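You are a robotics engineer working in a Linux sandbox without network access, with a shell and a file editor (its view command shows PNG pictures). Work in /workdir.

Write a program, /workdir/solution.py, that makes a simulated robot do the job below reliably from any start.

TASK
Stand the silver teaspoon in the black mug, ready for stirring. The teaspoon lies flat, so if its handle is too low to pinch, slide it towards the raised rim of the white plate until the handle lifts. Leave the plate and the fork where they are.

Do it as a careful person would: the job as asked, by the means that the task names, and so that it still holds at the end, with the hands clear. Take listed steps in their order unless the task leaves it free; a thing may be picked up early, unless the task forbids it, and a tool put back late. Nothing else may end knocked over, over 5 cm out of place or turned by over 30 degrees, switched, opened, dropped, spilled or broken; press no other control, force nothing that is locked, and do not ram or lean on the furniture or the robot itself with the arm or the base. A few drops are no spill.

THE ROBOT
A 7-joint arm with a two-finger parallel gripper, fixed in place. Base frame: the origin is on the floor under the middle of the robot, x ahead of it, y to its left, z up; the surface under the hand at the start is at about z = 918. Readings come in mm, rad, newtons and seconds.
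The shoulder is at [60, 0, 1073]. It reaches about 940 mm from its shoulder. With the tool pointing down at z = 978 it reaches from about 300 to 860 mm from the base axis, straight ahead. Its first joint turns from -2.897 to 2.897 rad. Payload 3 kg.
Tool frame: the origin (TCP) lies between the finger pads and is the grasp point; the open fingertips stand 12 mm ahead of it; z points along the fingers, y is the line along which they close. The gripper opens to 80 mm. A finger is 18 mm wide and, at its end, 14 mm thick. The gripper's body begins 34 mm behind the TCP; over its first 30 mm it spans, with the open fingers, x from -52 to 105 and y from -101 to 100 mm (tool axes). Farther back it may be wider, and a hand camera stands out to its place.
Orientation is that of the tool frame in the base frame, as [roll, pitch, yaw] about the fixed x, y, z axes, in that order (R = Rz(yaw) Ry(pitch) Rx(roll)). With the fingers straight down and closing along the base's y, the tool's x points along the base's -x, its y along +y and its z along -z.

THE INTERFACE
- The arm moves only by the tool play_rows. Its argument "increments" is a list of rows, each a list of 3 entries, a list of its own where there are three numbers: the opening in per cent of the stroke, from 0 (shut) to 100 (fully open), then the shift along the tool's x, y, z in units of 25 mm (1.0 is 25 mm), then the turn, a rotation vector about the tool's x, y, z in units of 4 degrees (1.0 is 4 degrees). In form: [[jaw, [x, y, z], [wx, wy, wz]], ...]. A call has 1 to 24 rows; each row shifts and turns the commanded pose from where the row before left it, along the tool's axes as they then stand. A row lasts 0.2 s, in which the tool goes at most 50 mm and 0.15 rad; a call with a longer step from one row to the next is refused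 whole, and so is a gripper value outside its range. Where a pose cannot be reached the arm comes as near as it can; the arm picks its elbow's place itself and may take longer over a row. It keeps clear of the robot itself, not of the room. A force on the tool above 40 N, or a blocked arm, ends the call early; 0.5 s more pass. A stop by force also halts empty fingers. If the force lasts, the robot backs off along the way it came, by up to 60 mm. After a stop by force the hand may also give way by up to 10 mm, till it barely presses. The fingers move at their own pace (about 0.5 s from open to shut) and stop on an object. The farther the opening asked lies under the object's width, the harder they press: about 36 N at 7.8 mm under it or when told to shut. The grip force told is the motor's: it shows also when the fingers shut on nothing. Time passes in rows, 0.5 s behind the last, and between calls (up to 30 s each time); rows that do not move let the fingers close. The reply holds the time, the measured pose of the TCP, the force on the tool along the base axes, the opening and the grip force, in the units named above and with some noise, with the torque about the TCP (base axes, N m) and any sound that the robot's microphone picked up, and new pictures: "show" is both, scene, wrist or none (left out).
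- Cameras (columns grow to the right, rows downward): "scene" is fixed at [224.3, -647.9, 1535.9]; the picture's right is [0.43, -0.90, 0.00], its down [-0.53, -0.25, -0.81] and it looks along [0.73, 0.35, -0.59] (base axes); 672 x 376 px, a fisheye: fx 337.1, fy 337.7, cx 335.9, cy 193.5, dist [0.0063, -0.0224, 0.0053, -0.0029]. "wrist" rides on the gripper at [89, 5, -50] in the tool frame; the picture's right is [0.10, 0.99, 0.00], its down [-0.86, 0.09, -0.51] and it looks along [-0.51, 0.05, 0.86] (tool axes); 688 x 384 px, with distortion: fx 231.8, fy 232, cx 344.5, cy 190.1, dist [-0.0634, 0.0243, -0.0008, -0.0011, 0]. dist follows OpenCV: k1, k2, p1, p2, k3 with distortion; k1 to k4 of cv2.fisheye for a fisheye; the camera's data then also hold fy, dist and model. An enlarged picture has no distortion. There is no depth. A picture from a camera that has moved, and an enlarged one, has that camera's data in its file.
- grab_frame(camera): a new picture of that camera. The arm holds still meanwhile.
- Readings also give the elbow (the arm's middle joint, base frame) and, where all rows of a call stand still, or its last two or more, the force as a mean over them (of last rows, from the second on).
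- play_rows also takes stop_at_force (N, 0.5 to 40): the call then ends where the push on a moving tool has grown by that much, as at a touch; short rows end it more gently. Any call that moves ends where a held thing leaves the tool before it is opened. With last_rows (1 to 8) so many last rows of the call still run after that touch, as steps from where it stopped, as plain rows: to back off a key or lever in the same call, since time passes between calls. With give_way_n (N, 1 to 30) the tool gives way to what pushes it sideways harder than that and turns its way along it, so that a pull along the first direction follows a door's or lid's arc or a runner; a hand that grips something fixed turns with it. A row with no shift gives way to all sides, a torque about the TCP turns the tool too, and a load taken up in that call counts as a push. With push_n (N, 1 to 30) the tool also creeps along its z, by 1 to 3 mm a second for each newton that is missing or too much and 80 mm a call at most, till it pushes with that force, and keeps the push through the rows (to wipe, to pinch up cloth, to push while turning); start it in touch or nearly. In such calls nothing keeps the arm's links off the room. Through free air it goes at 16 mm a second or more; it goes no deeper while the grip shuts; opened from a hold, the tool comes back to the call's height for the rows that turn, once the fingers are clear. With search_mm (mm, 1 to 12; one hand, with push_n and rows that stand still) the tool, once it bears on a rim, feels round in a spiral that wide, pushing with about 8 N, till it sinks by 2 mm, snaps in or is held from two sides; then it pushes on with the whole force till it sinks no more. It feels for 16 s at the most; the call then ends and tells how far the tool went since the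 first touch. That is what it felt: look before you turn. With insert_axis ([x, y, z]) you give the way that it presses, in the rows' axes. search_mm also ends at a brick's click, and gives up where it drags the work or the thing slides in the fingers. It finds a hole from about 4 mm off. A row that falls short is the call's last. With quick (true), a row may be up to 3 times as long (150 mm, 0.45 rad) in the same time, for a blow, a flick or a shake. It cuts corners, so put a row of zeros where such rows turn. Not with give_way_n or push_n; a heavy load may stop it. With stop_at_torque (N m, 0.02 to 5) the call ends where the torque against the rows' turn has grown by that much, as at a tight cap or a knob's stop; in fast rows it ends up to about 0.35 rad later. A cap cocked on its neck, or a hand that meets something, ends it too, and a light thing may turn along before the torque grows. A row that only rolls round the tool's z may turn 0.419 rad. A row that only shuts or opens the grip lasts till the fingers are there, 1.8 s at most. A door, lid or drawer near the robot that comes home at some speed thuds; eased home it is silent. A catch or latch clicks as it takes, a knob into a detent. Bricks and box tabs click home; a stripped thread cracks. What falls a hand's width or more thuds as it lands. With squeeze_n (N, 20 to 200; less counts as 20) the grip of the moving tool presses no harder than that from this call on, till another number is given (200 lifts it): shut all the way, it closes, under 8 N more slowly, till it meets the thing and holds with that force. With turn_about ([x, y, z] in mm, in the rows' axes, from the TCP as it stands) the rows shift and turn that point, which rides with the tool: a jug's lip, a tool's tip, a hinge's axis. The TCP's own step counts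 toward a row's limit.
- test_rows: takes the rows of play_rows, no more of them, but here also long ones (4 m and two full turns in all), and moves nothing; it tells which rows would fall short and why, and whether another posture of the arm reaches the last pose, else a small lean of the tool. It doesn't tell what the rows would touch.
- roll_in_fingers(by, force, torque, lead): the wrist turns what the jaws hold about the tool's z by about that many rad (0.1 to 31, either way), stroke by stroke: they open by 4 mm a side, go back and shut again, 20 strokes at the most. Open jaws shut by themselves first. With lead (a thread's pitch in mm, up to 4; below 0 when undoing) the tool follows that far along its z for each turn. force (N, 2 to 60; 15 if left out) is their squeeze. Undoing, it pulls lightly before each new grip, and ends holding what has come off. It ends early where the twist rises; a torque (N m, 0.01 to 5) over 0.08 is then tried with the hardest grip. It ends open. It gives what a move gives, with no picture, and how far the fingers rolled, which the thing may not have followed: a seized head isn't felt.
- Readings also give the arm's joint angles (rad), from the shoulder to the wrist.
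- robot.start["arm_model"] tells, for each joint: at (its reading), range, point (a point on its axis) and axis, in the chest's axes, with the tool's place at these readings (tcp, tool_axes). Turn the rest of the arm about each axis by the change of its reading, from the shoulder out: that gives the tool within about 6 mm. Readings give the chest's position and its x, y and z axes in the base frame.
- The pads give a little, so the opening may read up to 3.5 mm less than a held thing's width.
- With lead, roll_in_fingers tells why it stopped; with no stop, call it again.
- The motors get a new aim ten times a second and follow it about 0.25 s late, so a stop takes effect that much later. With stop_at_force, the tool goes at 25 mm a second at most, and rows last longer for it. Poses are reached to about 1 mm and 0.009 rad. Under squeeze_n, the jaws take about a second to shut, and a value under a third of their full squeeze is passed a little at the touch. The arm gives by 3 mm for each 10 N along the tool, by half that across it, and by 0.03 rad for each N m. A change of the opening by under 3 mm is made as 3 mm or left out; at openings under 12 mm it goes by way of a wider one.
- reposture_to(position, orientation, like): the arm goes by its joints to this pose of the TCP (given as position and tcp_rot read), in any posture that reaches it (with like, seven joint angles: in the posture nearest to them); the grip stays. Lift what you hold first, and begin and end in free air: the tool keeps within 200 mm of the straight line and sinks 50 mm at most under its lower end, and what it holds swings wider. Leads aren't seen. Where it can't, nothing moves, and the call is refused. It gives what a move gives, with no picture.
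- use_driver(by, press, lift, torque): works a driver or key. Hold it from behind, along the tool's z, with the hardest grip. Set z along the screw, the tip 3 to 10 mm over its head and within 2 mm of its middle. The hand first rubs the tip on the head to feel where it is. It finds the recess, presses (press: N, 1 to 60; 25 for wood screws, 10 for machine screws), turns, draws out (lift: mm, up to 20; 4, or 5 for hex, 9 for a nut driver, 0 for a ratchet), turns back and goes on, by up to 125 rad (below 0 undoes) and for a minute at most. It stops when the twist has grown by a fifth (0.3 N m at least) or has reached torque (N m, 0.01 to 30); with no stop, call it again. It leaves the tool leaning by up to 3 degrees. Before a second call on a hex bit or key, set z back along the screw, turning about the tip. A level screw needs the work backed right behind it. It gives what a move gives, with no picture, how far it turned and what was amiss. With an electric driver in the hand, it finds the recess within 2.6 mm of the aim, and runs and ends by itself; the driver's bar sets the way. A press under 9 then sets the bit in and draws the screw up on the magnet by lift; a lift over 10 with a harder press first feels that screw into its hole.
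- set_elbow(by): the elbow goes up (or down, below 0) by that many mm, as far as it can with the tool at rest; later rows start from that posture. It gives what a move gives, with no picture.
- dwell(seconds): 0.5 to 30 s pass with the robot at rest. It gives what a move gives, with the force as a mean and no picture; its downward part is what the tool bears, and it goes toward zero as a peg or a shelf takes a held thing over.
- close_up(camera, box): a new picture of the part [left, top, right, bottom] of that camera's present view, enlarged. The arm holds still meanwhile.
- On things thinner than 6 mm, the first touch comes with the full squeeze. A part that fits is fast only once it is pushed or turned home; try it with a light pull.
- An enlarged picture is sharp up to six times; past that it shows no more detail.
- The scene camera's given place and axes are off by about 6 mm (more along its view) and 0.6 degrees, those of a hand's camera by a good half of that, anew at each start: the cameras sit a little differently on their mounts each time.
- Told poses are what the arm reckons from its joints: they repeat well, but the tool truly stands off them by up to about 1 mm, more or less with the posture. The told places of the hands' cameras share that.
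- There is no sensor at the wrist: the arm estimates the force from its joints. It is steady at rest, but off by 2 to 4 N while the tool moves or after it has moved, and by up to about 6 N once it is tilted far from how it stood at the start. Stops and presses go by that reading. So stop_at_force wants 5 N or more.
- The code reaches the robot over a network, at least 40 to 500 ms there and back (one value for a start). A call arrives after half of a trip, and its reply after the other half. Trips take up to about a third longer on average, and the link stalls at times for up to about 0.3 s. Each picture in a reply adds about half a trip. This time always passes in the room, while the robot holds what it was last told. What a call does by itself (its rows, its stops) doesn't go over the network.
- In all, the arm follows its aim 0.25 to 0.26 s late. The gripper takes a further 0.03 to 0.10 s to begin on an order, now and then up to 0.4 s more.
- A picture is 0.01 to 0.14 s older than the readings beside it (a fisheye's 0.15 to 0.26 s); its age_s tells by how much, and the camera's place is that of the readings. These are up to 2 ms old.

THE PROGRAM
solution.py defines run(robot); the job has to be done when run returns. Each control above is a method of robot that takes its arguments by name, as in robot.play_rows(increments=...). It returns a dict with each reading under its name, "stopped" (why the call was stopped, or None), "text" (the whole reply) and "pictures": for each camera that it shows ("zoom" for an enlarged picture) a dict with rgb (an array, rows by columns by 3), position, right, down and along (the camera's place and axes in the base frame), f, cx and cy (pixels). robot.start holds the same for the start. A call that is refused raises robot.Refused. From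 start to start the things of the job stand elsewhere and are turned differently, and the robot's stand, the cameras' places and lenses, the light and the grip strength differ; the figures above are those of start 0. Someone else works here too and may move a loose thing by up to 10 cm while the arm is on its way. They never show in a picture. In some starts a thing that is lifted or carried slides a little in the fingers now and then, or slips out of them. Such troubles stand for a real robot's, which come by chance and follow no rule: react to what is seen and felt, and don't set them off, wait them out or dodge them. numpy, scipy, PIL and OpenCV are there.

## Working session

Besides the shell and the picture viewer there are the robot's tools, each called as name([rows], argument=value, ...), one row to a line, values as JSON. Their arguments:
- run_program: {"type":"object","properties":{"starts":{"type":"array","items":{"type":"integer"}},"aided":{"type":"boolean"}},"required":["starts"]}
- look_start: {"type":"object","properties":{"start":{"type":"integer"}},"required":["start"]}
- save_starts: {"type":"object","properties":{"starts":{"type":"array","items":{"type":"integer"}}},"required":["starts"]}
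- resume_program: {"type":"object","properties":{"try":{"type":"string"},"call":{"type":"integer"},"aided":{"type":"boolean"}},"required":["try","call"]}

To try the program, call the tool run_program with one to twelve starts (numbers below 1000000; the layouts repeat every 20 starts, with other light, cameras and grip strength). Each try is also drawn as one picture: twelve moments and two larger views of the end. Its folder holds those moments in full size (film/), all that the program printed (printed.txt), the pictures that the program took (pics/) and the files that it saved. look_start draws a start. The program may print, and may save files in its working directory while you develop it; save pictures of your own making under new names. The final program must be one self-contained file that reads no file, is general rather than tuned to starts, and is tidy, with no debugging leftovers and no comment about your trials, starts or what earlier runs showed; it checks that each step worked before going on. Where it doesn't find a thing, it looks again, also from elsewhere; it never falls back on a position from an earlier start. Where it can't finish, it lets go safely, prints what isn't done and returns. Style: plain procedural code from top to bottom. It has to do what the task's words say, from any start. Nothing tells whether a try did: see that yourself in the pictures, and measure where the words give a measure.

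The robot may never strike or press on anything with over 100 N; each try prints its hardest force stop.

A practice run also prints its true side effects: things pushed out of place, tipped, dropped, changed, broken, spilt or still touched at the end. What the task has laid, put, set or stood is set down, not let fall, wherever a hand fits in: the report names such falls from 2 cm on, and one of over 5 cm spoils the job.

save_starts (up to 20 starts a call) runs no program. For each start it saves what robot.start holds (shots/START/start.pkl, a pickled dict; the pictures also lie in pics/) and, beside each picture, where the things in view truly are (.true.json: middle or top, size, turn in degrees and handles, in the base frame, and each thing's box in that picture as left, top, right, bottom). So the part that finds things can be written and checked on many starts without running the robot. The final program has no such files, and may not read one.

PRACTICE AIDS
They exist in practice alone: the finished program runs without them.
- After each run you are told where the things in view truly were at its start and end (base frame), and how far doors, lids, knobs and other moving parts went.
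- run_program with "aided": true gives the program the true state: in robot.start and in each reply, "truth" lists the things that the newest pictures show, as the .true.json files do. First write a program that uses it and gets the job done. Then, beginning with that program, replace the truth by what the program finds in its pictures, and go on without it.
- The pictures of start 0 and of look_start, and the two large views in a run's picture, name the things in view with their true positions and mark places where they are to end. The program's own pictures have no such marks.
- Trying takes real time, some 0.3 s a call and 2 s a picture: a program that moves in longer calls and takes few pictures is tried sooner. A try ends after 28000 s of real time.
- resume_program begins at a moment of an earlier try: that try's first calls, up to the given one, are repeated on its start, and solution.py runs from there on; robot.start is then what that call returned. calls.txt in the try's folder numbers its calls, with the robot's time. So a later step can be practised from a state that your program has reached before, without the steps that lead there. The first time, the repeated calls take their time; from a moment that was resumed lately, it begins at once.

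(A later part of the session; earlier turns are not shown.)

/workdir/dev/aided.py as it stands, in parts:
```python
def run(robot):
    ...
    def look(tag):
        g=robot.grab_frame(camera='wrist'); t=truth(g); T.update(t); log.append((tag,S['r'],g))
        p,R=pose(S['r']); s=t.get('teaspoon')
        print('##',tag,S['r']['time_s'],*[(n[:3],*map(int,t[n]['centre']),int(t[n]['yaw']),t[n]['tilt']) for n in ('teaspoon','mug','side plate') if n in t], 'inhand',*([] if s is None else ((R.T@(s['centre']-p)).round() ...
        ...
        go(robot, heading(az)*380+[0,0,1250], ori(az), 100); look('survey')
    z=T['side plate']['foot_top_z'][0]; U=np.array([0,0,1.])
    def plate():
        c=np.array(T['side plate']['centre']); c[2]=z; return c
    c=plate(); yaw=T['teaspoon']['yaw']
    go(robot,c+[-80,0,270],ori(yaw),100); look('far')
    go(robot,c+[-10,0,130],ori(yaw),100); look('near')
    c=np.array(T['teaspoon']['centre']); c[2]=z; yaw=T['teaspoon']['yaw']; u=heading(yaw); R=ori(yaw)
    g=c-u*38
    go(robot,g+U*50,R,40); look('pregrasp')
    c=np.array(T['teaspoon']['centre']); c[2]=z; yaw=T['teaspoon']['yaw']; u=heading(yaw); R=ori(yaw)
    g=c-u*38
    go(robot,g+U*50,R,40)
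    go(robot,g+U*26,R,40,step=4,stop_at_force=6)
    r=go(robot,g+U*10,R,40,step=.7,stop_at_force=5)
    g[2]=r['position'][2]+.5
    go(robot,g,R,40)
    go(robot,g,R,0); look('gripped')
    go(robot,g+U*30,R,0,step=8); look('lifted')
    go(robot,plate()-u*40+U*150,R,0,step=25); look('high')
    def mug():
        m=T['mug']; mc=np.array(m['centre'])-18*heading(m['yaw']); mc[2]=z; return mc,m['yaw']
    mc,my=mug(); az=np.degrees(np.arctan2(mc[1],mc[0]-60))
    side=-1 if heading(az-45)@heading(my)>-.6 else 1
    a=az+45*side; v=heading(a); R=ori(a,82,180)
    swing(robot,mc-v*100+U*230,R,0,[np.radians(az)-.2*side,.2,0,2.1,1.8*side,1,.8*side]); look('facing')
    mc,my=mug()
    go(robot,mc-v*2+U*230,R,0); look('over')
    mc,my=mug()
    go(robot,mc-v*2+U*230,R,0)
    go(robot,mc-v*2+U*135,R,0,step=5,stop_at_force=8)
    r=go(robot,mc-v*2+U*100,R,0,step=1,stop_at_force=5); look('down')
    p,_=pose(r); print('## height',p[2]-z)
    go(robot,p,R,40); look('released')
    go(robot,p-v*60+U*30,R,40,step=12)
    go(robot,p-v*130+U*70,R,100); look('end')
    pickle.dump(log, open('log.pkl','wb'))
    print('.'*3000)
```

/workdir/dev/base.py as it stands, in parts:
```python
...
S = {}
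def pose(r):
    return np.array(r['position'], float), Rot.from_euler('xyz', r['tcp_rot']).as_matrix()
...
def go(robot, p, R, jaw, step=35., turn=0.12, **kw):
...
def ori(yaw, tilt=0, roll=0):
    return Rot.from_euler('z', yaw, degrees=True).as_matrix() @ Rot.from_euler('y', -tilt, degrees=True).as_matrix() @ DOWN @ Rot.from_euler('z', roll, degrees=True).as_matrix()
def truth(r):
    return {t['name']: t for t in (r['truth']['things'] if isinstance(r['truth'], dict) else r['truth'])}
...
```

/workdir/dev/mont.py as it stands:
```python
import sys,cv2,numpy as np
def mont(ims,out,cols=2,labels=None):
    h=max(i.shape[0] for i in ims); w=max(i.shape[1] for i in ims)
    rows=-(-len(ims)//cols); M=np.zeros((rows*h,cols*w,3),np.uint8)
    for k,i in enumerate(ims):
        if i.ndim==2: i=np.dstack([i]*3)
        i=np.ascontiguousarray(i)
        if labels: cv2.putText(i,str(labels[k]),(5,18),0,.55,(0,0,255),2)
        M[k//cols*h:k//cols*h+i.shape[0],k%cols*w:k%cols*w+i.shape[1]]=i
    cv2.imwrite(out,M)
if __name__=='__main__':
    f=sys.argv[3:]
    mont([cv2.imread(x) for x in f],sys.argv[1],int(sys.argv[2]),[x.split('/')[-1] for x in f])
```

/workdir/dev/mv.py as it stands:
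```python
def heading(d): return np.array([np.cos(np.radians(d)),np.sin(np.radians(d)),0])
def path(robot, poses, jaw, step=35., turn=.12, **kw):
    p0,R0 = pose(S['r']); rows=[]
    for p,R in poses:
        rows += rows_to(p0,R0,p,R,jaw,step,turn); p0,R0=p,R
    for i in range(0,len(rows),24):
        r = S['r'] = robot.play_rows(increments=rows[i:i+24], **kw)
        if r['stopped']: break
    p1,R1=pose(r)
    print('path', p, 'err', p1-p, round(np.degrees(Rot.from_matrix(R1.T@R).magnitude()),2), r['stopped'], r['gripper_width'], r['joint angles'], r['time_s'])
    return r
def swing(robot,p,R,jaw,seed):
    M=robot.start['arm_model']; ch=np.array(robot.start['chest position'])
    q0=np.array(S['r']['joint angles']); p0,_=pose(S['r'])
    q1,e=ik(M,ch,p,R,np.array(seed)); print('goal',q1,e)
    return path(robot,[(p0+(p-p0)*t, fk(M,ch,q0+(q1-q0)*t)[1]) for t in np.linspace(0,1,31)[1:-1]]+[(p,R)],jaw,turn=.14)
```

run_program(starts=[2,0,7], aided=true)

```text
start 2: the program ran to its end; ended at 46 s after 31 calls; force stops 0; side effects: none; picture: runs/008_start2/film.png
truly, at the start (base frame, mm): teaspoon middle [421.0, 202.0, 924.0], turned -1.0 degrees; mug middle [543.0, 504.0, 958.0], turned 120.0 degrees; side plate middle [421.0, 202.0, 921.0], turned -1.0 degrees; fork middle [419.0, -21.0, 923.0], turned 38.0 degrees
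truly, at the end (base frame, mm): teaspoon middle [572.0, 488.0, 981.0], turned 179.0 degrees; mug middle [543.0, 504.0, 958.0], turned 120.0 degrees; side plate middle [421.0, 202.0, 921.0], turned 0.0 degrees; second corner drawer middle [518.0, 381.0, 764.0], slid to 0.0 (shut 0.0, open 380.0)
truly, parts that move: second corner drawer slides from 0 (shut) to 380 (open) mm: 0 at the start, 0 to 0 on the way, 0 at the end; first corner drawer slides from 0 (shut) to 380 (open) mm: 0 at the start, 0 to 0 on the way, 0 at the end; rice cooker lever turns from 0 (shut) to 12 (open) degrees: 0 at the start, 0 to 0 on the way, 0 at the end; third corner drawer slides from 0 (shut) to 380 (open) mm: 0 at the start, 0 to 0 on the way, 0 at the end
...........................................................................................................................................................................................................................................................................................................................................................................................................................................................................................................................................................................................................................................................................................................................................................................................................................................................................................................................................................................................................................................................................................................................................................................................................................................................................................................................................................................................................................................................................................................................................................................................................................................................................................................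........................................................................................................................................................................................................................................................................................................................................................................................................................................................................................................................................................................................................................................................................................................................................................................................................................................................................................

start 0: the program ran to its end; ended at 56 s after 31 calls; force stops 0; side effects: none; picture: runs/008_start0/film.png
truly, at the start (base frame, mm): teaspoon middle [419.0, 458.0, 931.0], turned 3.0 degrees; mug middle [581.0, 629.0, 965.0], turned -167.0 degrees; side plate middle [419.0, 458.0, 928.0], turned 3.0 degrees; fork middle [431.0, 248.0, 929.0], turned -17.0 degrees
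truly, at the end (base frame, mm): teaspoon middle [407.0, 458.0, 933.0], turned 5.0 degrees; mug middle [581.0, 629.0, 965.0], turned -167.0 degrees; side plate middle [419.0, 457.0, 928.0], turned 3.0 degrees; rice cooker plug middle [778.0, 727.0, 929.0], turned 109.0 degrees; bamboo stand middle [790.0, 219.0, 1041.0], turned 5.0 degrees; fork middle [431.0, 248.0, 929.0], turned -17.0 degrees
truly, parts that move: rice cooker lever turns from 0 (shut) to 12 (open) degrees: 0 at the start, 0 to 0 on the way, 0 at the end
..........................................................................................................................................................................................................................................................................................................................................................................................................................................................................................................................................................................................................................................................................................................................................................................................................................................................................................................................................................................................................................................................................................................................................................................................................................................................................................................................................................................................................................................................................................................................................................................................................................................................................................................................................................................................................................................................................................................................................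.........................................................................................................................................................................................................................................................................................................................................................................................................................................................................................................................................................................................................................................................

start 7: the program ran to its end; ended at 47 s after 31 calls; force stops 0; side effects: none; picture: runs/008_start7/film.png
truly, at the start (base frame, mm): teaspoon middle [463.0, 150.0, 936.0], turned 1.0 degrees; mug middle [458.0, 379.0, 970.0], turned -134.0 degrees; side plate middle [463.0, 150.0, 933.0], turned 1.0 degrees
truly, at the end (base frame, mm): teaspoon middle [427.0, 149.0, 942.0], turned 2.0 degrees; mug middle [458.0, 380.0, 970.0], turned -134.0 degrees; side plate middle [463.0, 150.0, 933.0], turned 1.0 degrees; bamboo stand middle [735.0, 137.0, 1028.0], turned 52.0 degrees
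truly, parts that move: first corner drawer slides from 0 (shut) to 380 (open) mm: 0 at the start, 0 to 0 on the way, 0 at the end
.............................................................................................................................................................................................................................................................................................................................................................................................................................................................................................................................................................................................................................................................................................................................................................................................................................................................................................................................................................................................................................................................................................................................................................................................................................................................................................................................................................................................................................................................................................................................................................................................................................................................................................................................................................................................................................................................................................................................................................................................................................................................................................................................................................................................................................................................................................................................................................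......................................................................................................................................................................................................................................
```

```bash
cd /workdir; for s in 2 0 7; do echo $s; grep '##' runs/008_start$s/printed.txt | sed "s/('mug[^)]*)//; s/('sid[^)]*)//" | sed -n '3,12p'; done; grep -h path runs/008_start*/printed.txt; python3 dev/mont.py pics/m.png 2 $(ls runs/008_start2/pics/*wrist.png | sed -n '5,6p;8,10p;12p')
```

```text
2
## pregrasp 5.3 ('tea', 421, 202, 924, -1, 0)   inhand [-37.   1.  37.] [-17.   0.  37.] 31.9 None
## gripped 13.9 ('tea', 421, 202, 925, -1, 1)   inhand [-38.   0.   6.] [-19.  -0.   6.] 7.2 None
## lifted 15.7 ('tea', 421, 203, 954, -1, 1)   inhand [-38.   1.   6.] [-19.   1.   6.] 7.2 None
## high 17.7 ('tea', 420, 203, 1055, -1, 1)   inhand [-38.   1.   6.] [-19.   0.   6.] 7.2 None
## facing 25.5 ('tea', 453, 489, 1106, -179, 83)   inhand [-35.   0.   6.] [-16.   0.   6.] 6.8 None
## over 27.1 ('tea', 552, 488, 1108, -180, 83)   inhand [-33.   0.   7.] [-13.  -0.   7.] 6.8 None
## down 40.5 ('tea', 552, 488, 987, -180, 83)   inhand [-32.   0.   7.] [-13.   0.   6.] 6.8 STOP
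## height 108.70000000000005
## released 41.8 ('tea', 572, 488, 981, 179, 66)   inhand [-35.   0.  28.] [-16.   0.  33.] 31.9 None
## end 45.4 ('tea', 572, 488, 981, 179, 66)   inhand [-87.   1. 166.] [-68.   1. 171.] 79.8 None
0
## pregrasp 7.7 ('tea', 419, 458, 931, 3, 0)   inhand [-39.   0.  37.] [-20.  -1.  37.] 32.2 None
## gripped 18.1 ('tea', 419, 456, 931, 2, 1)   inhand [-37.  -1.   6.] [-18.  -0.   6.] 7.4 None
## lifted 20.4 ('tea', 418, 458, 962, 3, 1)   inhand [-38.  -1.   6.] [-18.  -0.   6.] 7.4 None
## high 22.6 ('tea', 407, 458, 933, 5, 5)   inhand [-28.   1.  96.] [-9.  1. 96.] 0.0 STOP
## facing 31.1 ('tea', 407, 458, 933, 5, 5)   inhand [-221. -205.  -28.] [-221. -224.  -28.] 0.0 None
## over 33.4 ('tea', 407, 458, 933, 5, 5)   inhand [-235. -206. -125.] [-235. -225. -124.] 0.0 None
## down 48.5 ('tea', 407, 458, 933, 5, 5)   inhand [-110. -206. -143.] [-110. -225. -142.] 0.0 STOP
## height 105.10000000000002
## released 50.7 ('tea', 407, 458, 933, 5, 5)   inhand [-110. -206. -142.] [-110. -225. -142.] 32.0 None
## end 55.1 ('tea', 407, 458, 933, 5, 5)   inhand [-162. -206.   -4.] [-162. -225.   -4.] 79.8 None
7
## pregrasp 6.4 ('tea', 463, 150, 936, 1, 0)   inhand [-38.  -0.  37.] [-19.   0.  37.] 32.4 None
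## gripped 14.8 ('tea', 463, 150, 937, 1, 1)   inhand [-38.  -0.   5.] [-19.   0.   5.] 7.5 None
## lifted 16.5 ('tea', 463, 149, 966, 1, 1)   inhand [-38.   0.   5.] [-18.   1.   5.] 7.5 None
## high 18.6 ('tea', 427, 149, 942, 2, 14)   inhand [ -4.   0. 131.] [ 15.  -0. 128.] 0.0 STOP
## facing 26.2 ('tea', 427, 149, 942, 2, 14)   inhand [-229.  -38. -114.] [-227.  -57. -115.] 0.0 None
## over 27.7 ('tea', 427, 149, 942, 2, 14)   inhand [-243.  -37. -209.] [-240.  -56. -211.] 0.0 None
## down 41.3 ('tea', 427, 149, 942, 2, 14)   inhand [-118.  -39. -227.] [-115.  -58. -229.] 0.0 STOP
## height 104.79999999999995
## released 43.0 ('tea', 427, 149, 942, 2, 14)   inhand [-118.  -39. -227.] [-115.  -58. -229.] 32.1 None
## end 46.4 ('tea', 427, 149, 942, 2, 14)   inhand [-170.  -39.  -87.] [-167.  -58.  -89.] 80.1 None
path [ 606.58  533.37 1148.  ] err [-0.48 -0.07  0.3 ] 0.17 None 0.0 [0.073, 0.52, 0.67, 1.625, 1.452, 0.838, 1.082] 31.1
path [ 452.    488.78 1141.  ] err [-0.6   0.22  0.9 ] 0.35 None 6.8 [0.576, 0.075, 0.576, 2.143, -1.747, 1.176, -0.935] 25.5
path [ 468.19  291.97 1153.  ] err [0.11 0.83 0.3 ] 0.3 None 0.0 [1.321, -0.497, -0.913, 2.503, 1.431, 0.869, 0.948] 26.2
```

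View /workdir/pics/m.png

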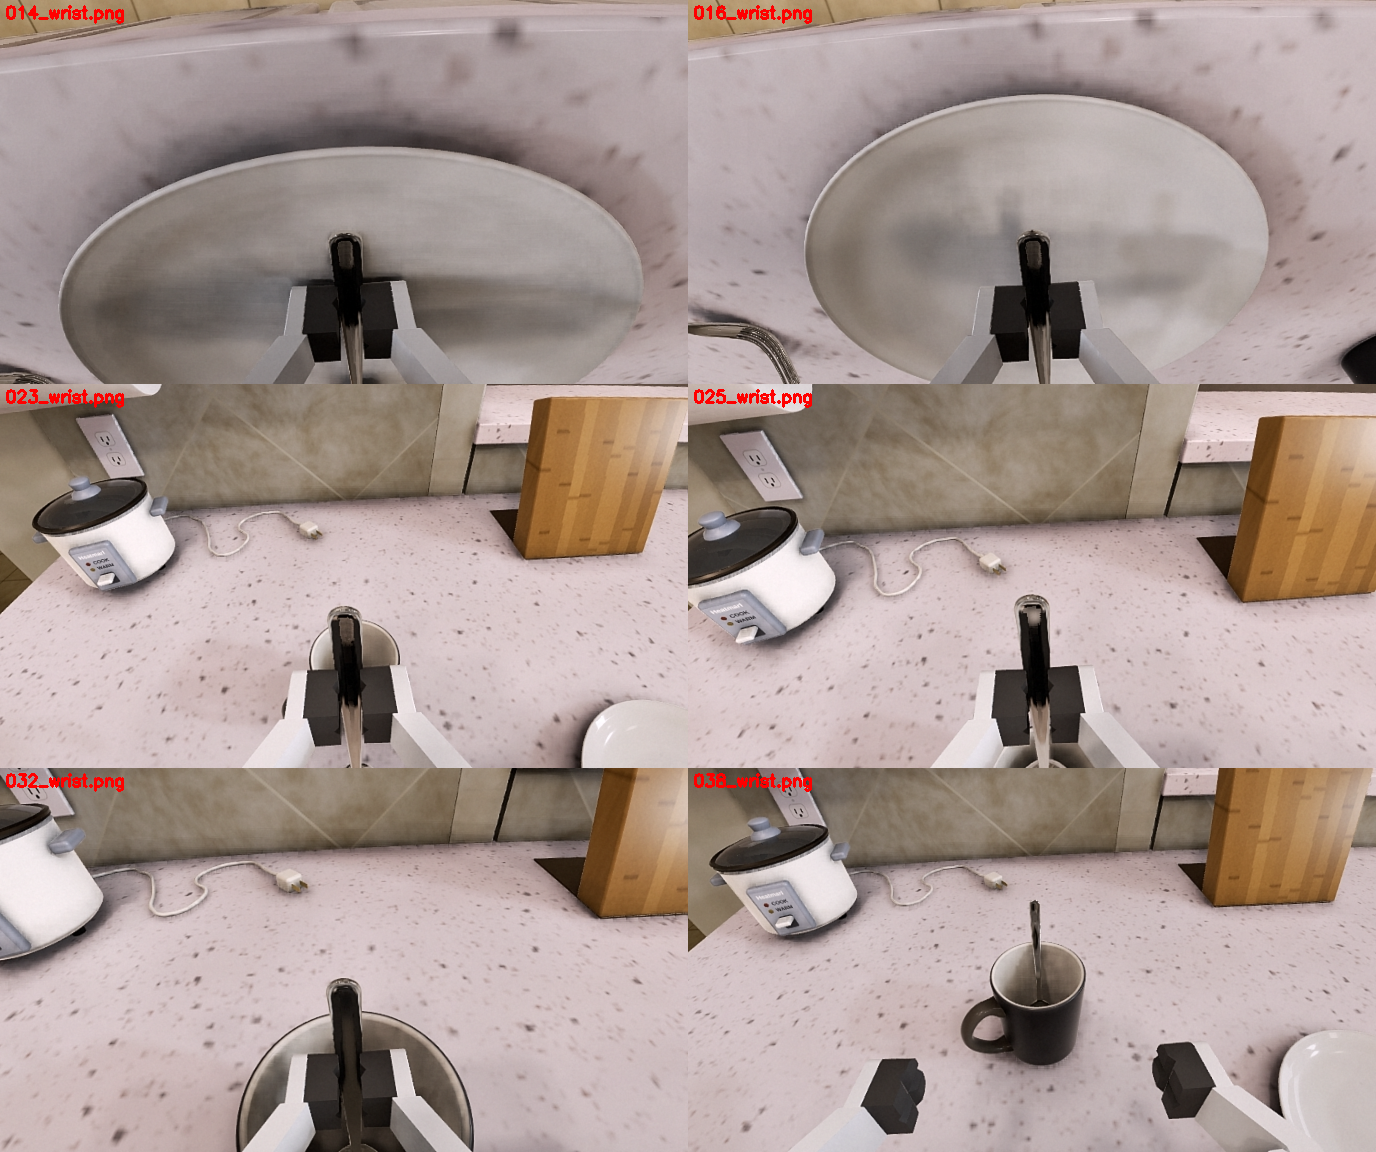

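```bash
cd /workdir; cat >> dev/base.py <<'EOF'
import builtins
def print(*a):
    with open('log.txt','a') as f: builtins.print(*a,file=f)
EOF
python3 - <<'EOF'
s=open('/workdir/dev/aided.py').read()
a=s.index("    g=c-u*38\n    go(robot,g+U*50,R,40)\n"); b=s.index("    go(robot,g+U*30,R,0,step=8)")
s=s[:a]+'''    g=c+u*3
    go(robot,g+U*50,R,30)
    go(robot,g+U*24,R,30,step=4,stop_at_force=6)
    r=go(robot,g+U*10,R,30,step=.7,stop_at_force=5)
    g[2]=r['position'][2]+1.5
    go(robot,g,R,30)
    go(robot,g,R,0); look('neck')
    piv=c+u*45+U*6; poses=[]
    for d,a,h in ((0,4,.7),(15,6,.7),(30,9,.7),(45,10,.7),(60,10,.7),(60,8.5,.3)):
        Q=ori(yaw,-a); poses.append((piv-u*d+U*h+Q@R.T@(g-piv),Q))
    path(robot,poses,0,step=4,turn=.04); look('slid')
    go(robot,*poses[-1],30); look('let')
    go(robot,c-u*60+U*60,R,30)
    go(robot,c-u*100+U*80,R,40); look('pre2')
    c=np.array(T['teaspoon']['centre']); c[2]=z; yaw=T['teaspoon']['yaw']; u=heading(yaw); R=ori(yaw)
    g=c-u*53+U*19
    go(robot,g+U*30,R,40)
    go(robot,g,R,40,step=4,stop_at_force=6)
    go(robot,g,R,0); look('gripped')
'''+s[b:]
s=s.replace("    print('.'*3000)\n","").replace("mc-v*2+U*135","mc-v*2+U*145").replace("mc-v*100+U*230","mc-v*140+U*170").replace("mc-v*2+U*230,R,0); look","mc-v*100+U*245,R,0); go(robot,mc-v*2+U*245,R,0); look").replace("U*230","U*245")
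open('/workdir/dev/aided.py','w').write(s)
EOF
cat dev/base.py dev/kin.py dev/mv.py dev/aided.py > solution.py
```

```text
(no output)
```

run_program(starts=[0,7,1,9,10,13], aided=true)

```text
start 0: the program ran to its end; ended at 71 s after 42 calls; force stops 0; side effects: none; picture: runs/009_start0/film.png
truly, at the start (base frame, mm): teaspoon middle [419.0, 458.0, 931.0], turned 3.0 degrees; mug middle [581.0, 629.0, 965.0], turned -167.0 degrees; side plate middle [419.0, 458.0, 928.0], turned 3.0 degrees; fork middle [431.0, 248.0, 929.0], turned -17.0 degrees
truly, at the end (base frame, mm): teaspoon middle [599.0, 608.0, 990.0], turned 94.0 degrees; mug middle [581.0, 629.0, 965.0], turned -167.0 degrees; side plate middle [419.0, 458.0, 928.0], turned 3.0 degrees; bamboo stand middle [790.0, 219.0, 1041.0], turned 5.0 degrees; rice cooker plug middle [778.0, 727.0, 929.0], turned 109.0 degrees; fork middle [431.0, 248.0, 929.0], turned -17.0 degrees
truly, parts that move: rice cooker lever turns from 0 (shut) to 12 (open) degrees: 0 at the start, 0 to 0 on the way, 0 at the end

start 7: the program ran to its end; ended at 63 s after 43 calls; force stops 0; side effects: none; picture: runs/009_start7/film.png
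truly, at the start (base frame, mm): teaspoon middle [463.0, 150.0, 936.0], turned 1.0 degrees; mug middle [458.0, 379.0, 970.0], turned -134.0 degrees; side plate middle [463.0, 150.0, 933.0], turned 1.0 degrees
truly, at the end (base frame, mm): teaspoon middle [407.0, 151.0, 943.0], turned 1.0 degrees; mug middle [459.0, 380.0, 970.0], turned -133.0 degrees; side plate middle [463.0, 150.0, 933.0], turned 1.0 degrees; bamboo stand middle [735.0, 137.0, 1028.0], turned 52.0 degrees
truly, parts that move: first corner drawer slides from 0 (shut) to 380 (open) mm: 0 at the start, 0 to 0 on the way, 0 at the end

start 1: the program ran to its end; ended at 58 s after 43 calls; force stops 0; side effects: none; picture: runs/009_start1/film.png
truly, at the start (base frame, mm): teaspoon middle [501.0, 179.0, 924.0], turned 7.0 degrees; mug middle [599.0, 647.0, 958.0], turned 79.0 degrees; side plate middle [501.0, 179.0, 921.0], turned 7.0 degrees
truly, at the end (base frame, mm): teaspoon middle [449.0, 172.0, 931.0], turned 6.0 degrees; mug middle [599.0, 647.0, 958.0], turned 79.0 degrees; side plate middle [501.0, 179.0, 921.0], turned 7.0 degrees; rice cooker plug middle [778.0, 794.0, 922.0], turned 114.0 degrees; rice cooker lever middle [601.0, 1001.0, 961.0], turned to 0.0 degrees (shut 0.0, open 12.0)
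truly, parts that move: first corner drawer slides from 0 (shut) to 380 (open) mm: 0 at the start, 0 to 0 on the way, 0 at the end; rice cooker lever turns from 0 (shut) to 12 (open) degrees: 0 at the start, 0 to 0 on the way, 0 at the end

start 9: the program ran to its end; ended at 68 s after 43 calls; force stops 0; side effects: none; picture: runs/009_start9/film.png
truly, at the start (base frame, mm): teaspoon middle [504.0, 26.0, 921.0], turned 0.0 degrees; mug middle [423.0, 353.0, 955.0], turned -27.0 degrees; side plate middle [504.0, 26.0, 917.0], turned 0.0 degrees
truly, at the end (base frame, mm): teaspoon middle [432.0, 399.0, 916.0], turned -27.0 degrees; mug middle [423.0, 353.0, 955.0], turned -27.0 degrees; side plate middle [504.0, 26.0, 917.0], turned 0.0 degrees; second corner drawer middle [498.0, 387.0, 761.0], slid to 0.0 (shut 0.0, open 380.0)
truly, parts that move: first corner drawer slides from 0 (shut) to 380 (open) mm: 0 at the start, 0 to 0 on the way, 0 at the end; second corner drawer slides from 0 (shut) to 380 (open) mm: 0 at the start, 0 to 0 on the way, 0 at the end

start 10: the program ran to its end; ended at 64 s after 42 calls; force stops 0; side effects: none; picture: runs/009_start10/film.png
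truly, at the start (base frame, mm): teaspoon middle [642.0, -402.0, 934.0], turned -5.0 degrees; mug middle [708.0, 73.0, 968.0], turned 113.0 degrees; side plate middle [642.0, -402.0, 930.0], turned -5.0 degrees
truly, at the end (base frame, mm): teaspoon middle [729.0, 70.0, 990.0], turned -135.0 degrees; mug middle [708.0, 73.0, 968.0], turned 113.0 degrees; side plate middle [642.0, -402.0, 930.0], turned -5.0 degrees; rice cooker lever middle [879.0, 46.0, 970.0], turned to 0.0 degrees (shut 0.0, open 12.0); rice cooker lid middle [971.0, 68.0, 1066.0], turned -5.0 degrees; rice cooker pot middle [971.0, 68.0, 1000.0], turned -5.0 degrees; rice cooker middle [967.0, 67.0, 981.0], turned -77.0 degrees; rice cooker plug middle [995.0, -204.0, 931.0], turned 90.0 degrees
truly, parts that move: second corner drawer slides from 0 (shut) to 380 (open) mm: 0 at the start, 0 to 0 on the way, 0 at the end; rice cooker lever turns from 0 (shut) to 12 (open) degrees: 0 at the start, 0 to 0 on the way, 0 at the end

start 13: the program ran to its end; ended at 53 s after 42 calls; force stops 0; side effects: none; picture: runs/009_start13/film.png
truly, at the start (base frame, mm): teaspoon middle [432.0, 290.0, 930.0], turned 6.0 degrees; mug middle [307.0, 531.0, 964.0], turned -78.0 degrees; side plate middle [432.0, 290.0, 926.0], turned 6.0 degrees
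truly, at the end (base frame, mm): teaspoon middle [321.0, 562.0, 988.0], turned -144.0 degrees; mug middle [307.0, 531.0, 964.0], turned -78.0 degrees; side plate middle [432.0, 290.0, 926.0], turned 6.0 degrees
truly, parts that move: second corner drawer slides from 0 (shut) to 380 (open) mm: 0 at the start, 0 to 0 on the way, 0 at the end
```

```bash
cd /workdir; for s in 0 7 1 9 10 13; do echo $s; grep '##' runs/009_start$s/log.txt | sed "s/('mug[^)]*)//; s/('sid[^)]*)//; s/'tea', //; s/\. / /g; s/  */ /g" | egrep 'neck|slid|pre2|gripped|lifted|high|facing|over|down' | awk '{print} / 0.0 /{exit}'; done; grep -h -o "stopped in row.*got\|stopped.\{100\}" runs/009_start*/log.txt | sed 's/row [0-9]*//' | sort | uniq -c
```

```text
0
## neck 18.2 (419, 458, 932, 3, 3) inhand [ 2 -0 6.] [22 -0 6.] 4.8 None
## slid 23.5 (359, 455, 938, 3, 9) inhand [5 0 7.] [24 -1 7.] 4.6 None
## pre2 28.7 (359, 454, 938, 3, 8) inhand [-39 -0 61.] [-20 -0 58.] 31.7 None
## gripped 34.2 (360, 454, 938, 3, 8) inhand [-54 0 -1.] [-34 -1 -3.] 8.3 None
## lifted 36.6 (359, 454, 960, 3, 15) inhand [-53 -0 7.] [-34 -0 2.] 8.3 None
## high 39.2 (432, 458, 1061, 3, 15) inhand [-53 -0 7.] [-35 -0 2.] 8.3 None
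## facing 47.8 (611, 491, 1035, 93, 96) inhand [-53 1 6.] [-34 0 1.] 8.3 None
## over 51.6 (598, 630, 1109, 93, 96) inhand [-53 -1 7.] [-33 -1 2.] 8.3 None
## down 63.5 (598, 629, 994, 97, 96) inhand [-53 1 5.] [-33 0 2.] 8.3 STOP
7
## neck 15.3 (463, 150, 936, 2, 4) inhand [3 0 7.] [22 -0 7.] 5.1 None
## slid 20.0 (405, 150, 943, 1, 8) inhand [3 0 6.] [22 -0 7.] 5.1 None
## pre2 23.5 (405, 150, 943, 1, 8) inhand [-42 1 61.] [-23 0 58.] 32.1 None
## gripped 28.2 (405, 150, 943, 1, 8) inhand [-53 0 -1.] [-34 -0 -3.] 8.4 None
## lifted 29.9 (404, 151, 973, 1, 8) inhand [-53 0 -1.] [-34 -0 -3.] 8.4 None
## high 31.4 (407, 151, 943, 1, 8) inhand [-8 2 97.] [11 1 95.] 0.0 STOP
1
## neck 14.2 (501, 179, 925, 7, 4) inhand [3 1 6.] [22 -0 6.] 4.8 None
## slid 18.6 (443, 173, 932, 7, 9) inhand [3 0 6.] [22 0 7.] 4.8 None
## pre2 22.0 (443, 173, 931, 7, 9) inhand [-42 1 60.] [-23 1 58.] 31.8 None
## gripped 26.4 (443, 173, 931, 7, 9) inhand [-53 -0 -1.] [-34 0 -3.] 8.1 None
## lifted 28.1 (442, 172, 961, 7, 8) inhand [-52 -0 -1.] [-33 -0 -3.] 8.1 None
## high 29.5 (449, 172, 931, 6, 9) inhand [ 11 -1 127.] [ 31 -0 125.] 0.0 STOP
9
## neck 15.3 (504, 26, 922, 0, 0) inhand [4 0 6.] [23 0 7.] 4.8 None
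## slid 20.5 (446, 26, 928, 0, 8) inhand [ 3 -0 6.] [23 -0 7.] 4.8 None
## pre2 25.2 (446, 26, 927, 0, 8) inhand [-41 -0 61.] [-21 -0 58.] 31.9 None
## gripped 30.5 (446, 26, 927, 0, 8) inhand [-53 0 -1.] [-33 0 -3.] 8.1 None
## lifted 32.5 (446, 27, 957, 0, 7) inhand [-53 0 -1.] [-33 0 -3.] 8.1 None
## high 34.8 (500, 27, 1007, 1, 51) inhand [-36 1 50.] [-24 -0 35.] 8.4 None
## facing 42.7 (307, 358, 1031, 1, 129) inhand [-39 1 45.] [-25 1 31.] 8.4 None
## over 46.0 (442, 363, 1106, 2, 126) inhand [-40 -0 43.] [-25 -1 30.] 8.4 None
## down 61.6 (467, 364, 996, 2, 160) inhand [-9 -1 63.] [-5 -0 44.] 8.6 STOP
10
## neck 16.9 (641, -401, 935, -6, 2) inhand [4 1 5.] [23 1 5.] 4.8 None
## slid 21.8 (584, -396, 942, -6, 9) inhand [3 1 5.] [23 1 5.] 4.8 None
## pre2 26.5 (584, -396, 940, -6, 8) inhand [-41 1 61.] [-21 1 58.] 31.8 None
## gripped 31.7 (584, -396, 940, -6, 8) inhand [-53 0 -1.] [-34 0 -5.] 8.2 None
## lifted 33.6 (584, -395, 971, -6, 8) inhand [-53 1 -2.] [-33 1 -5.] 8.2 None
## high 35.8 (654, -402, 1072, -6, 8) inhand [-52 1 -2.] [-33 1 -5.] 8.2 None
## facing 43.7 (621, -57, 1037, -86, 90) inhand [-52 -1 -1.] [-33 -0 -3.] 8.2 None
## over 46.7 (708, 49, 1114, 158, 90) inhand [-51 -0 -1.] [-33 -1 -3.] 8.2 None
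## down 58.1 (708, 48, 997, 129, 90) inhand [-52 0 -1.] [-32 -1 -3.] 8.2 STOP
13
## neck 13.4 (432, 290, 931, 6, 0) inhand [ 3 -0 6.] [22 -0 7.] 4.8 None
## slid 18.0 (374, 284, 937, 6, 8) inhand [4 0 6.] [23 0 7.] 4.8 None
## pre2 20.9 (374, 284, 936, 6, 8) inhand [-42 0 60.] [-23 0 57.] 32.0 None
## gripped 25.2 (374, 284, 936, 5, 8) inhand [-54 -0 -1.] [-34 -0 -4.] 8.0 None
## lifted 26.7 (375, 284, 966, 5, 8) inhand [-53 -0 -1.] [-34 -0 -4.] 8.0 None
## high 28.4 (445, 292, 1068, 6, 7) inhand [-54 1 -2.] [-34 -0 -4.] 8.0 None
## facing 35.6 (167, 497, 1036, 25, 93) inhand [-51 -1 1.] [-31 -1 -1.] 8.0 None
## over 38.1 (296, 547, 1112, 26, 93) inhand [-49 0 2.] [-29 -0 -2.] 8.0 None
## down 48.7 (297, 546, 993, 16, 93) inhand [-49 -0 2.] [-30 0 -2.] 8.0 STOP
     12 stopped in : the force on the tool changed by as much as was asked; the commanded pose now lies on the row's line, as far along as the tool got
      1 stopped in : the held thing left the tool; the commanded pose is now the measured one [-0.6, 0.2, -0.6
      1 stopped in : the held thing left the tool; the commanded pose is now the measured one [-1.1, 0.3, 1.3]
```

```bash
cd /workdir; for s in 0 7 1 9 10 13; do echo $s; grep -B1 -E '## (gripped|lifted|high)' runs/009_start$s/log.txt | grep '^go' | sed 's/.*err//; s/the held thing left the tool; the commanded pose is now the measured one//; s/  */ /g' | cut -c1-90; done
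cat > dev/exp.py <<'EOF'
def run(robot):
    S['r'] = robot.start
    T = truth(robot.start)
    def look(tag,pic=False):
        g=robot.grab_frame(camera='wrist') if pic else S['r']; t=truth(g); T.update(t)
        p,R=pose(S['r']); s=t.get('teaspoon')
        print('##',tag,S['r']['time_s'],round(p[2]),s['tilt'], (R.T@(s['centre']-p)).round(), S['r']['gripper_width'],S['r']['grasp_force'], S['r']['stopped'] and 'STOP')
    z=T['side plate']['foot_top_z'][0]; U=np.array([0,0,1.])
    c=np.array(T['teaspoon']['centre']); c[2]=z; yaw=T['teaspoon']['yaw']; u=heading(yaw); R=ori(yaw)
    go(robot,c+[-80,0,270],ori(yaw),100)
    go(robot,c+[-10,0,130],ori(yaw),100)
    for k in range(4):
        look('near',True)
        c=np.array(T['teaspoon']['centre']); c[2]=z; yaw=T['teaspoon']['yaw']; u=heading(yaw); R=ori(yaw)
        g=c-u*18
        go(robot,g+U*50,R,30)
        go(robot,g+U*24,R,30,step=4,stop_at_force=6)
        r=go(robot,g+U*10,R,30,step=1,stop_at_force=5)
        g[2]=r['position'][2]+.5
        go(robot,g,R,0); look('gripped')
        for h in (15,30,60,90,120,150,120,90,120,150,120,90,60,30,15,2):
            r=go(robot,g+U*h,R,0,step=10); look('h')
            if r['gripper_width']<1: break
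        go(robot,pose(r)[0],R,40)
        go(robot,g+U*100,R,100)
EOF
cat dev/base.py dev/kin.py dev/mv.py dev/exp.py > solution.py
```

```text
0
 [ 0.23 -0.33 0.1 ] 0.25 None [-0.7, -1.0, -0.3] 8.3 36.2 [0.429, 0.117, 0.641, 2.334, -0.
 [-0.27 0.37 0.2 ] 0.43 None [0.1, -1.3, -0.9] 8.3 35.3 [0.422, 0.054, 0.651, 2.304, -0.04
 [ 0.25 -0.61 -0.3 ] 0.42 None [-1.2, -0.1, -0.8] 8.3 35.3 [0.367, 0.033, 0.597, 2.046, -0
7
 [ 0.19 -0.18 0.2 ] 0.14 None [0.2, -0.6, 1.3] 8.4 23.1 [0.955, -0.529, -0.564, 2.902, -0.
 [-0.91 0.12 -0.2 ] 0.42 None [1.0, -1.0, -0.1] 8.4 22.6 [0.942, -0.616, -0.524, 2.871, -0
 [-23.71 -0.4 -32.7 ] 0.15 stopped in row 4: [-0.6, 0.2, -0.6] 0.0 17.9 [0.974, -0.597, -0
1
 [-0.1 0.26 0.3 ] 0.53 None [-0.1, 0.0, 1.9] 8.1 43.1 [0.862, -0.309, -0.431, 2.791, -0.20
 [-0.5 -0.64 -0.4 ] 0.42 None [-0.6, -0.3, 1.7] 8.1 43.5 [0.841, -0.396, -0.405, 2.777, -0
 [-2.7 -0.13 -2.7 ] 0.57 stopped in row 5: [-1.1, 0.3, 1.3] 0.0 33.8 [0.869, -0.36, -0.433
9
 [ 0. -0.4 0.6] 0.24 None [-0.2, -0.5, 4.1] 8.1 34.1 [0.618, -0.466, -0.632, 2.894, -0.438
 [-0.2 0.8 0.1] 0.33 None [0.9, 0.0, -1.7] 8.1 33.9 [0.616, -0.565, -0.611, 2.871, -0.438,
 [-0.2 0.2 -0.4] 0.25 None [1.4, -0.7, -0.6] 8.4 34.3 [0.7, -0.51, -0.597, 2.534, -0.316, 
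10
 [-0.09 -0.14 -0.6 ] 0.41 None [-1.0, 0.7, -0.1] 8.2 31.0 [-0.529, 0.347, -0.173, 1.967, 0
 [-0.19 0.26 0.7 ] 0.47 None [0.0, 1.8, -1.2] 8.2 31.5 [-0.525, 0.305, -0.178, 1.937, 0.06
 [-0.12 0.02 0.4 ] 0.36 None [-0.1, 0.5, -0.3] 8.2 30.7 [-0.501, 0.391, -0.159, 1.539, 0.0
13
 [-0.59 0.24 0. ] 0.26 None [0.5, 0.9, 0.1] 8.0 41.0 [0.443, -0.283, 0.403, 2.756, 0.178, 
 [0.51 0.24 0. ] 0.26 None [1.2, 0.5, -0.9] 8.0 40.6 [0.452, -0.36, 0.384, 2.728, 0.192, 0
 [-0.42 -0.22 0.4 ] 0.18 None [-1.0, -0.8, 0.0] 8.0 40.9 [0.382, -0.34, 0.311, 2.429, 0.11
```

run_program(starts=[7,9,1], aided=true)

```text
start 7: the program ran to its end; ended at 96 s after 71 calls; force stops 0; side effects: none; picture: runs/010_start7/film.png
truly, at the start (base frame, mm): teaspoon middle [463.0, 150.0, 936.0], turned 1.0 degrees; mug middle [458.0, 379.0, 970.0], turned -134.0 degrees; side plate middle [463.0, 150.0, 933.0], turned 1.0 degrees
truly, at the end (base frame, mm): teaspoon middle [415.0, 161.0, 943.0], turned -16.0 degrees; mug middle [458.0, 379.0, 970.0], turned -134.0 degrees; side plate middle [463.0, 150.0, 933.0], turned 1.0 degrees; bamboo stand middle [735.0, 137.0, 1028.0], turned 52.0 degrees; fork middle [443.0, -152.0, 933.0], turned -10.0 degrees
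truly, parts that move: first corner drawer slides from 0 (shut) to 380 (open) mm: 0 at the start, 0 to 0 on the way, 0 at the end; second corner drawer slides from 0 (shut) to 380 (open) mm: 0 at the start, 0 to 0 on the way, 0 at the end

start 9: the program ran to its end; ended at 119 s after 81 calls; force stops 0; side effects: none; picture: runs/010_start9/film.png
truly, at the start (base frame, mm): teaspoon middle [504.0, 26.0, 921.0], turned 0.0 degrees; mug middle [423.0, 353.0, 955.0], turned -27.0 degrees; side plate middle [504.0, 26.0, 917.0], turned 0.0 degrees
truly, at the end (base frame, mm): teaspoon middle [483.0, 31.0, 924.0], turned 12.0 degrees; mug middle [423.0, 353.0, 955.0], turned -27.0 degrees; side plate middle [504.0, 26.0, 917.0], turned 0.0 degrees; first corner drawer middle [502.0, -43.0, 761.0], slid to 0.0 (shut 0.0, open 380.0); bamboo stand middle [772.0, 43.0, 1031.0], turned 56.0 degrees; fork middle [496.0, -294.0, 919.0], turned -31.0 degrees; second corner drawer middle [498.0, 387.0, 761.0], slid to 0.0 (shut 0.0, open 380.0)
truly, parts that move: first corner drawer slides from 0 (shut) to 380 (open) mm: 0 at the start, 0 to 0 on the way, 0 at the end; second corner drawer slides from 0 (shut) to 380 (open) mm: 0 at the start, 0 to 0 on the way, 0 at the end

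start 1: the program ran to its end; ended at 118 s after 94 calls; force stops 0; side effects: none; picture: runs/010_start1/film.png
truly, at the start (base frame, mm): teaspoon middle [501.0, 179.0, 924.0], turned 7.0 degrees; mug middle [599.0, 647.0, 958.0], turned 79.0 degrees; side plate middle [501.0, 179.0, 921.0], turned 7.0 degrees
truly, at the end (base frame, mm): teaspoon middle [495.0, 168.0, 925.0], turned -7.0 degrees; mug middle [599.0, 647.0, 958.0], turned 79.0 degrees; side plate middle [501.0, 180.0, 921.0], turned 7.0 degrees; bamboo stand middle [767.0, 197.0, 1019.0], turned -8.0 degrees; fork middle [488.0, -113.0, 922.0], turned 38.0 degrees
truly, parts that move: first corner drawer slides from 0 (shut) to 380 (open) mm: 0 at the start, 0 to 0 on the way, 0 at the end; second corner drawer slides from 0 (shut) to 380 (open) mm: 0 at the start, 0 to 0 on the way, 0 at the end
```

```bash
cd /workdir; python3 - <<'EOF'
import re
for s in (7,9,1):
    print(s); last=None
    for l in open(f'runs/010_start{s}/log.txt'):
        if l.startswith('##'):
            w=l.split()
            if w[1]=='near': continue
            key=(w[1],w[4])
            if w[1]=='gripped' or abs(int(w[4])-last)>1 or 'STOP' in l: print('  ',l.strip())
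            last=int(w[4])
EOF
```

```text
7
   ## gripped 11.4 941 0 [-18.  -0.   5.] 6.6 22.7 None
   ## h 15.0 1002 27 [-12.  -0.  39.] 7.8 0.2 None
   ## h 15.6 1005 8 [-2. -2. 66.] 0.0 15.6 STOP
   ## gripped 24.8 942 4 [-17.   0.   3.] 6.3 23.2 None
   ## gripped 55.5 942 14 [-18.  -0.   2.] 6.0 22.7 None
   ## h 61.6 1061 18 [-17.  -1.   2.] 6.0 22.3 None
   ## h 67.3 1062 91 [-18.  -3.   7.] 2.1 22.8 None
   ## gripped 86.9 942 17 [-19.   0.   3.] 6.0 23.0 None
   ## h 93.6 1062 20 [ 18.   8. 119.] 0.0 17.7 STOP
9
   ## gripped 12.3 926 0 [-17.   0.   5.] 6.6 33.9 None
   ## gripped 45.2 926 0 [-17.   0.   5.] 6.6 34.3 None
   ## h 67.5 929 3 [-15.  -0.   6.] 6.4 33.9 None
   ## gripped 77.9 926 13 [-18.   1.   4.] 5.7 34.0 None
   ## gripped 111.5 926 18 [-18.   0.   4.] 5.7 34.3 None
   ## h 115.4 987 19 [-3.  5. 63.] 0.0 26.9 STOP
1
   ## gripped 11.5 930 1 [-17.   1.   6.] 6.3 43.2 None
   ## h 24.8 1050 5 [-14.  -0.   7.] 6.0 43.2 None
   ## h 30.6 933 3 [-11.  -0.   7.] 5.7 43.0 None
   ## gripped 40.1 930 14 [-18.  -0.   3.] 5.7 43.3 None
   ## h 48.1 1050 18 [-17.  -1.   4.] 5.4 43.1 None
   ## h 51.8 1080 89 [-17.  -3.   6.] 1.8 42.8 None
   ## gripped 67.9 930 18 [-17.   1.   4.] 5.4 42.9 None
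   ## gripped 96.4 929 17 [-19.   0.   3.] 5.7 43.5 None
```

```bash
cd /workdir; python3 - <<'EOF'
import sys; sys.path.insert(0,'/workdir/dev')
import pickle,cv2,numpy as np
from mont import mont
ims=[];lab=[]
for s in (10,0,9,13):
    for tag,r,g in pickle.load(open(f'runs/009_start{s}/log.pkl','rb')):
        if tag in ('gripped','high','facing','over'):
            ims.append(cv2.resize(g['pictures']['wrist']['rgb'][204:,230:450,::-1],None,fx=1.5,fy=1.5)); lab.append(f'{s} {tag}')
mont(ims,'pics/m.png',4,lab)
EOF
```

```text
(no output)
```

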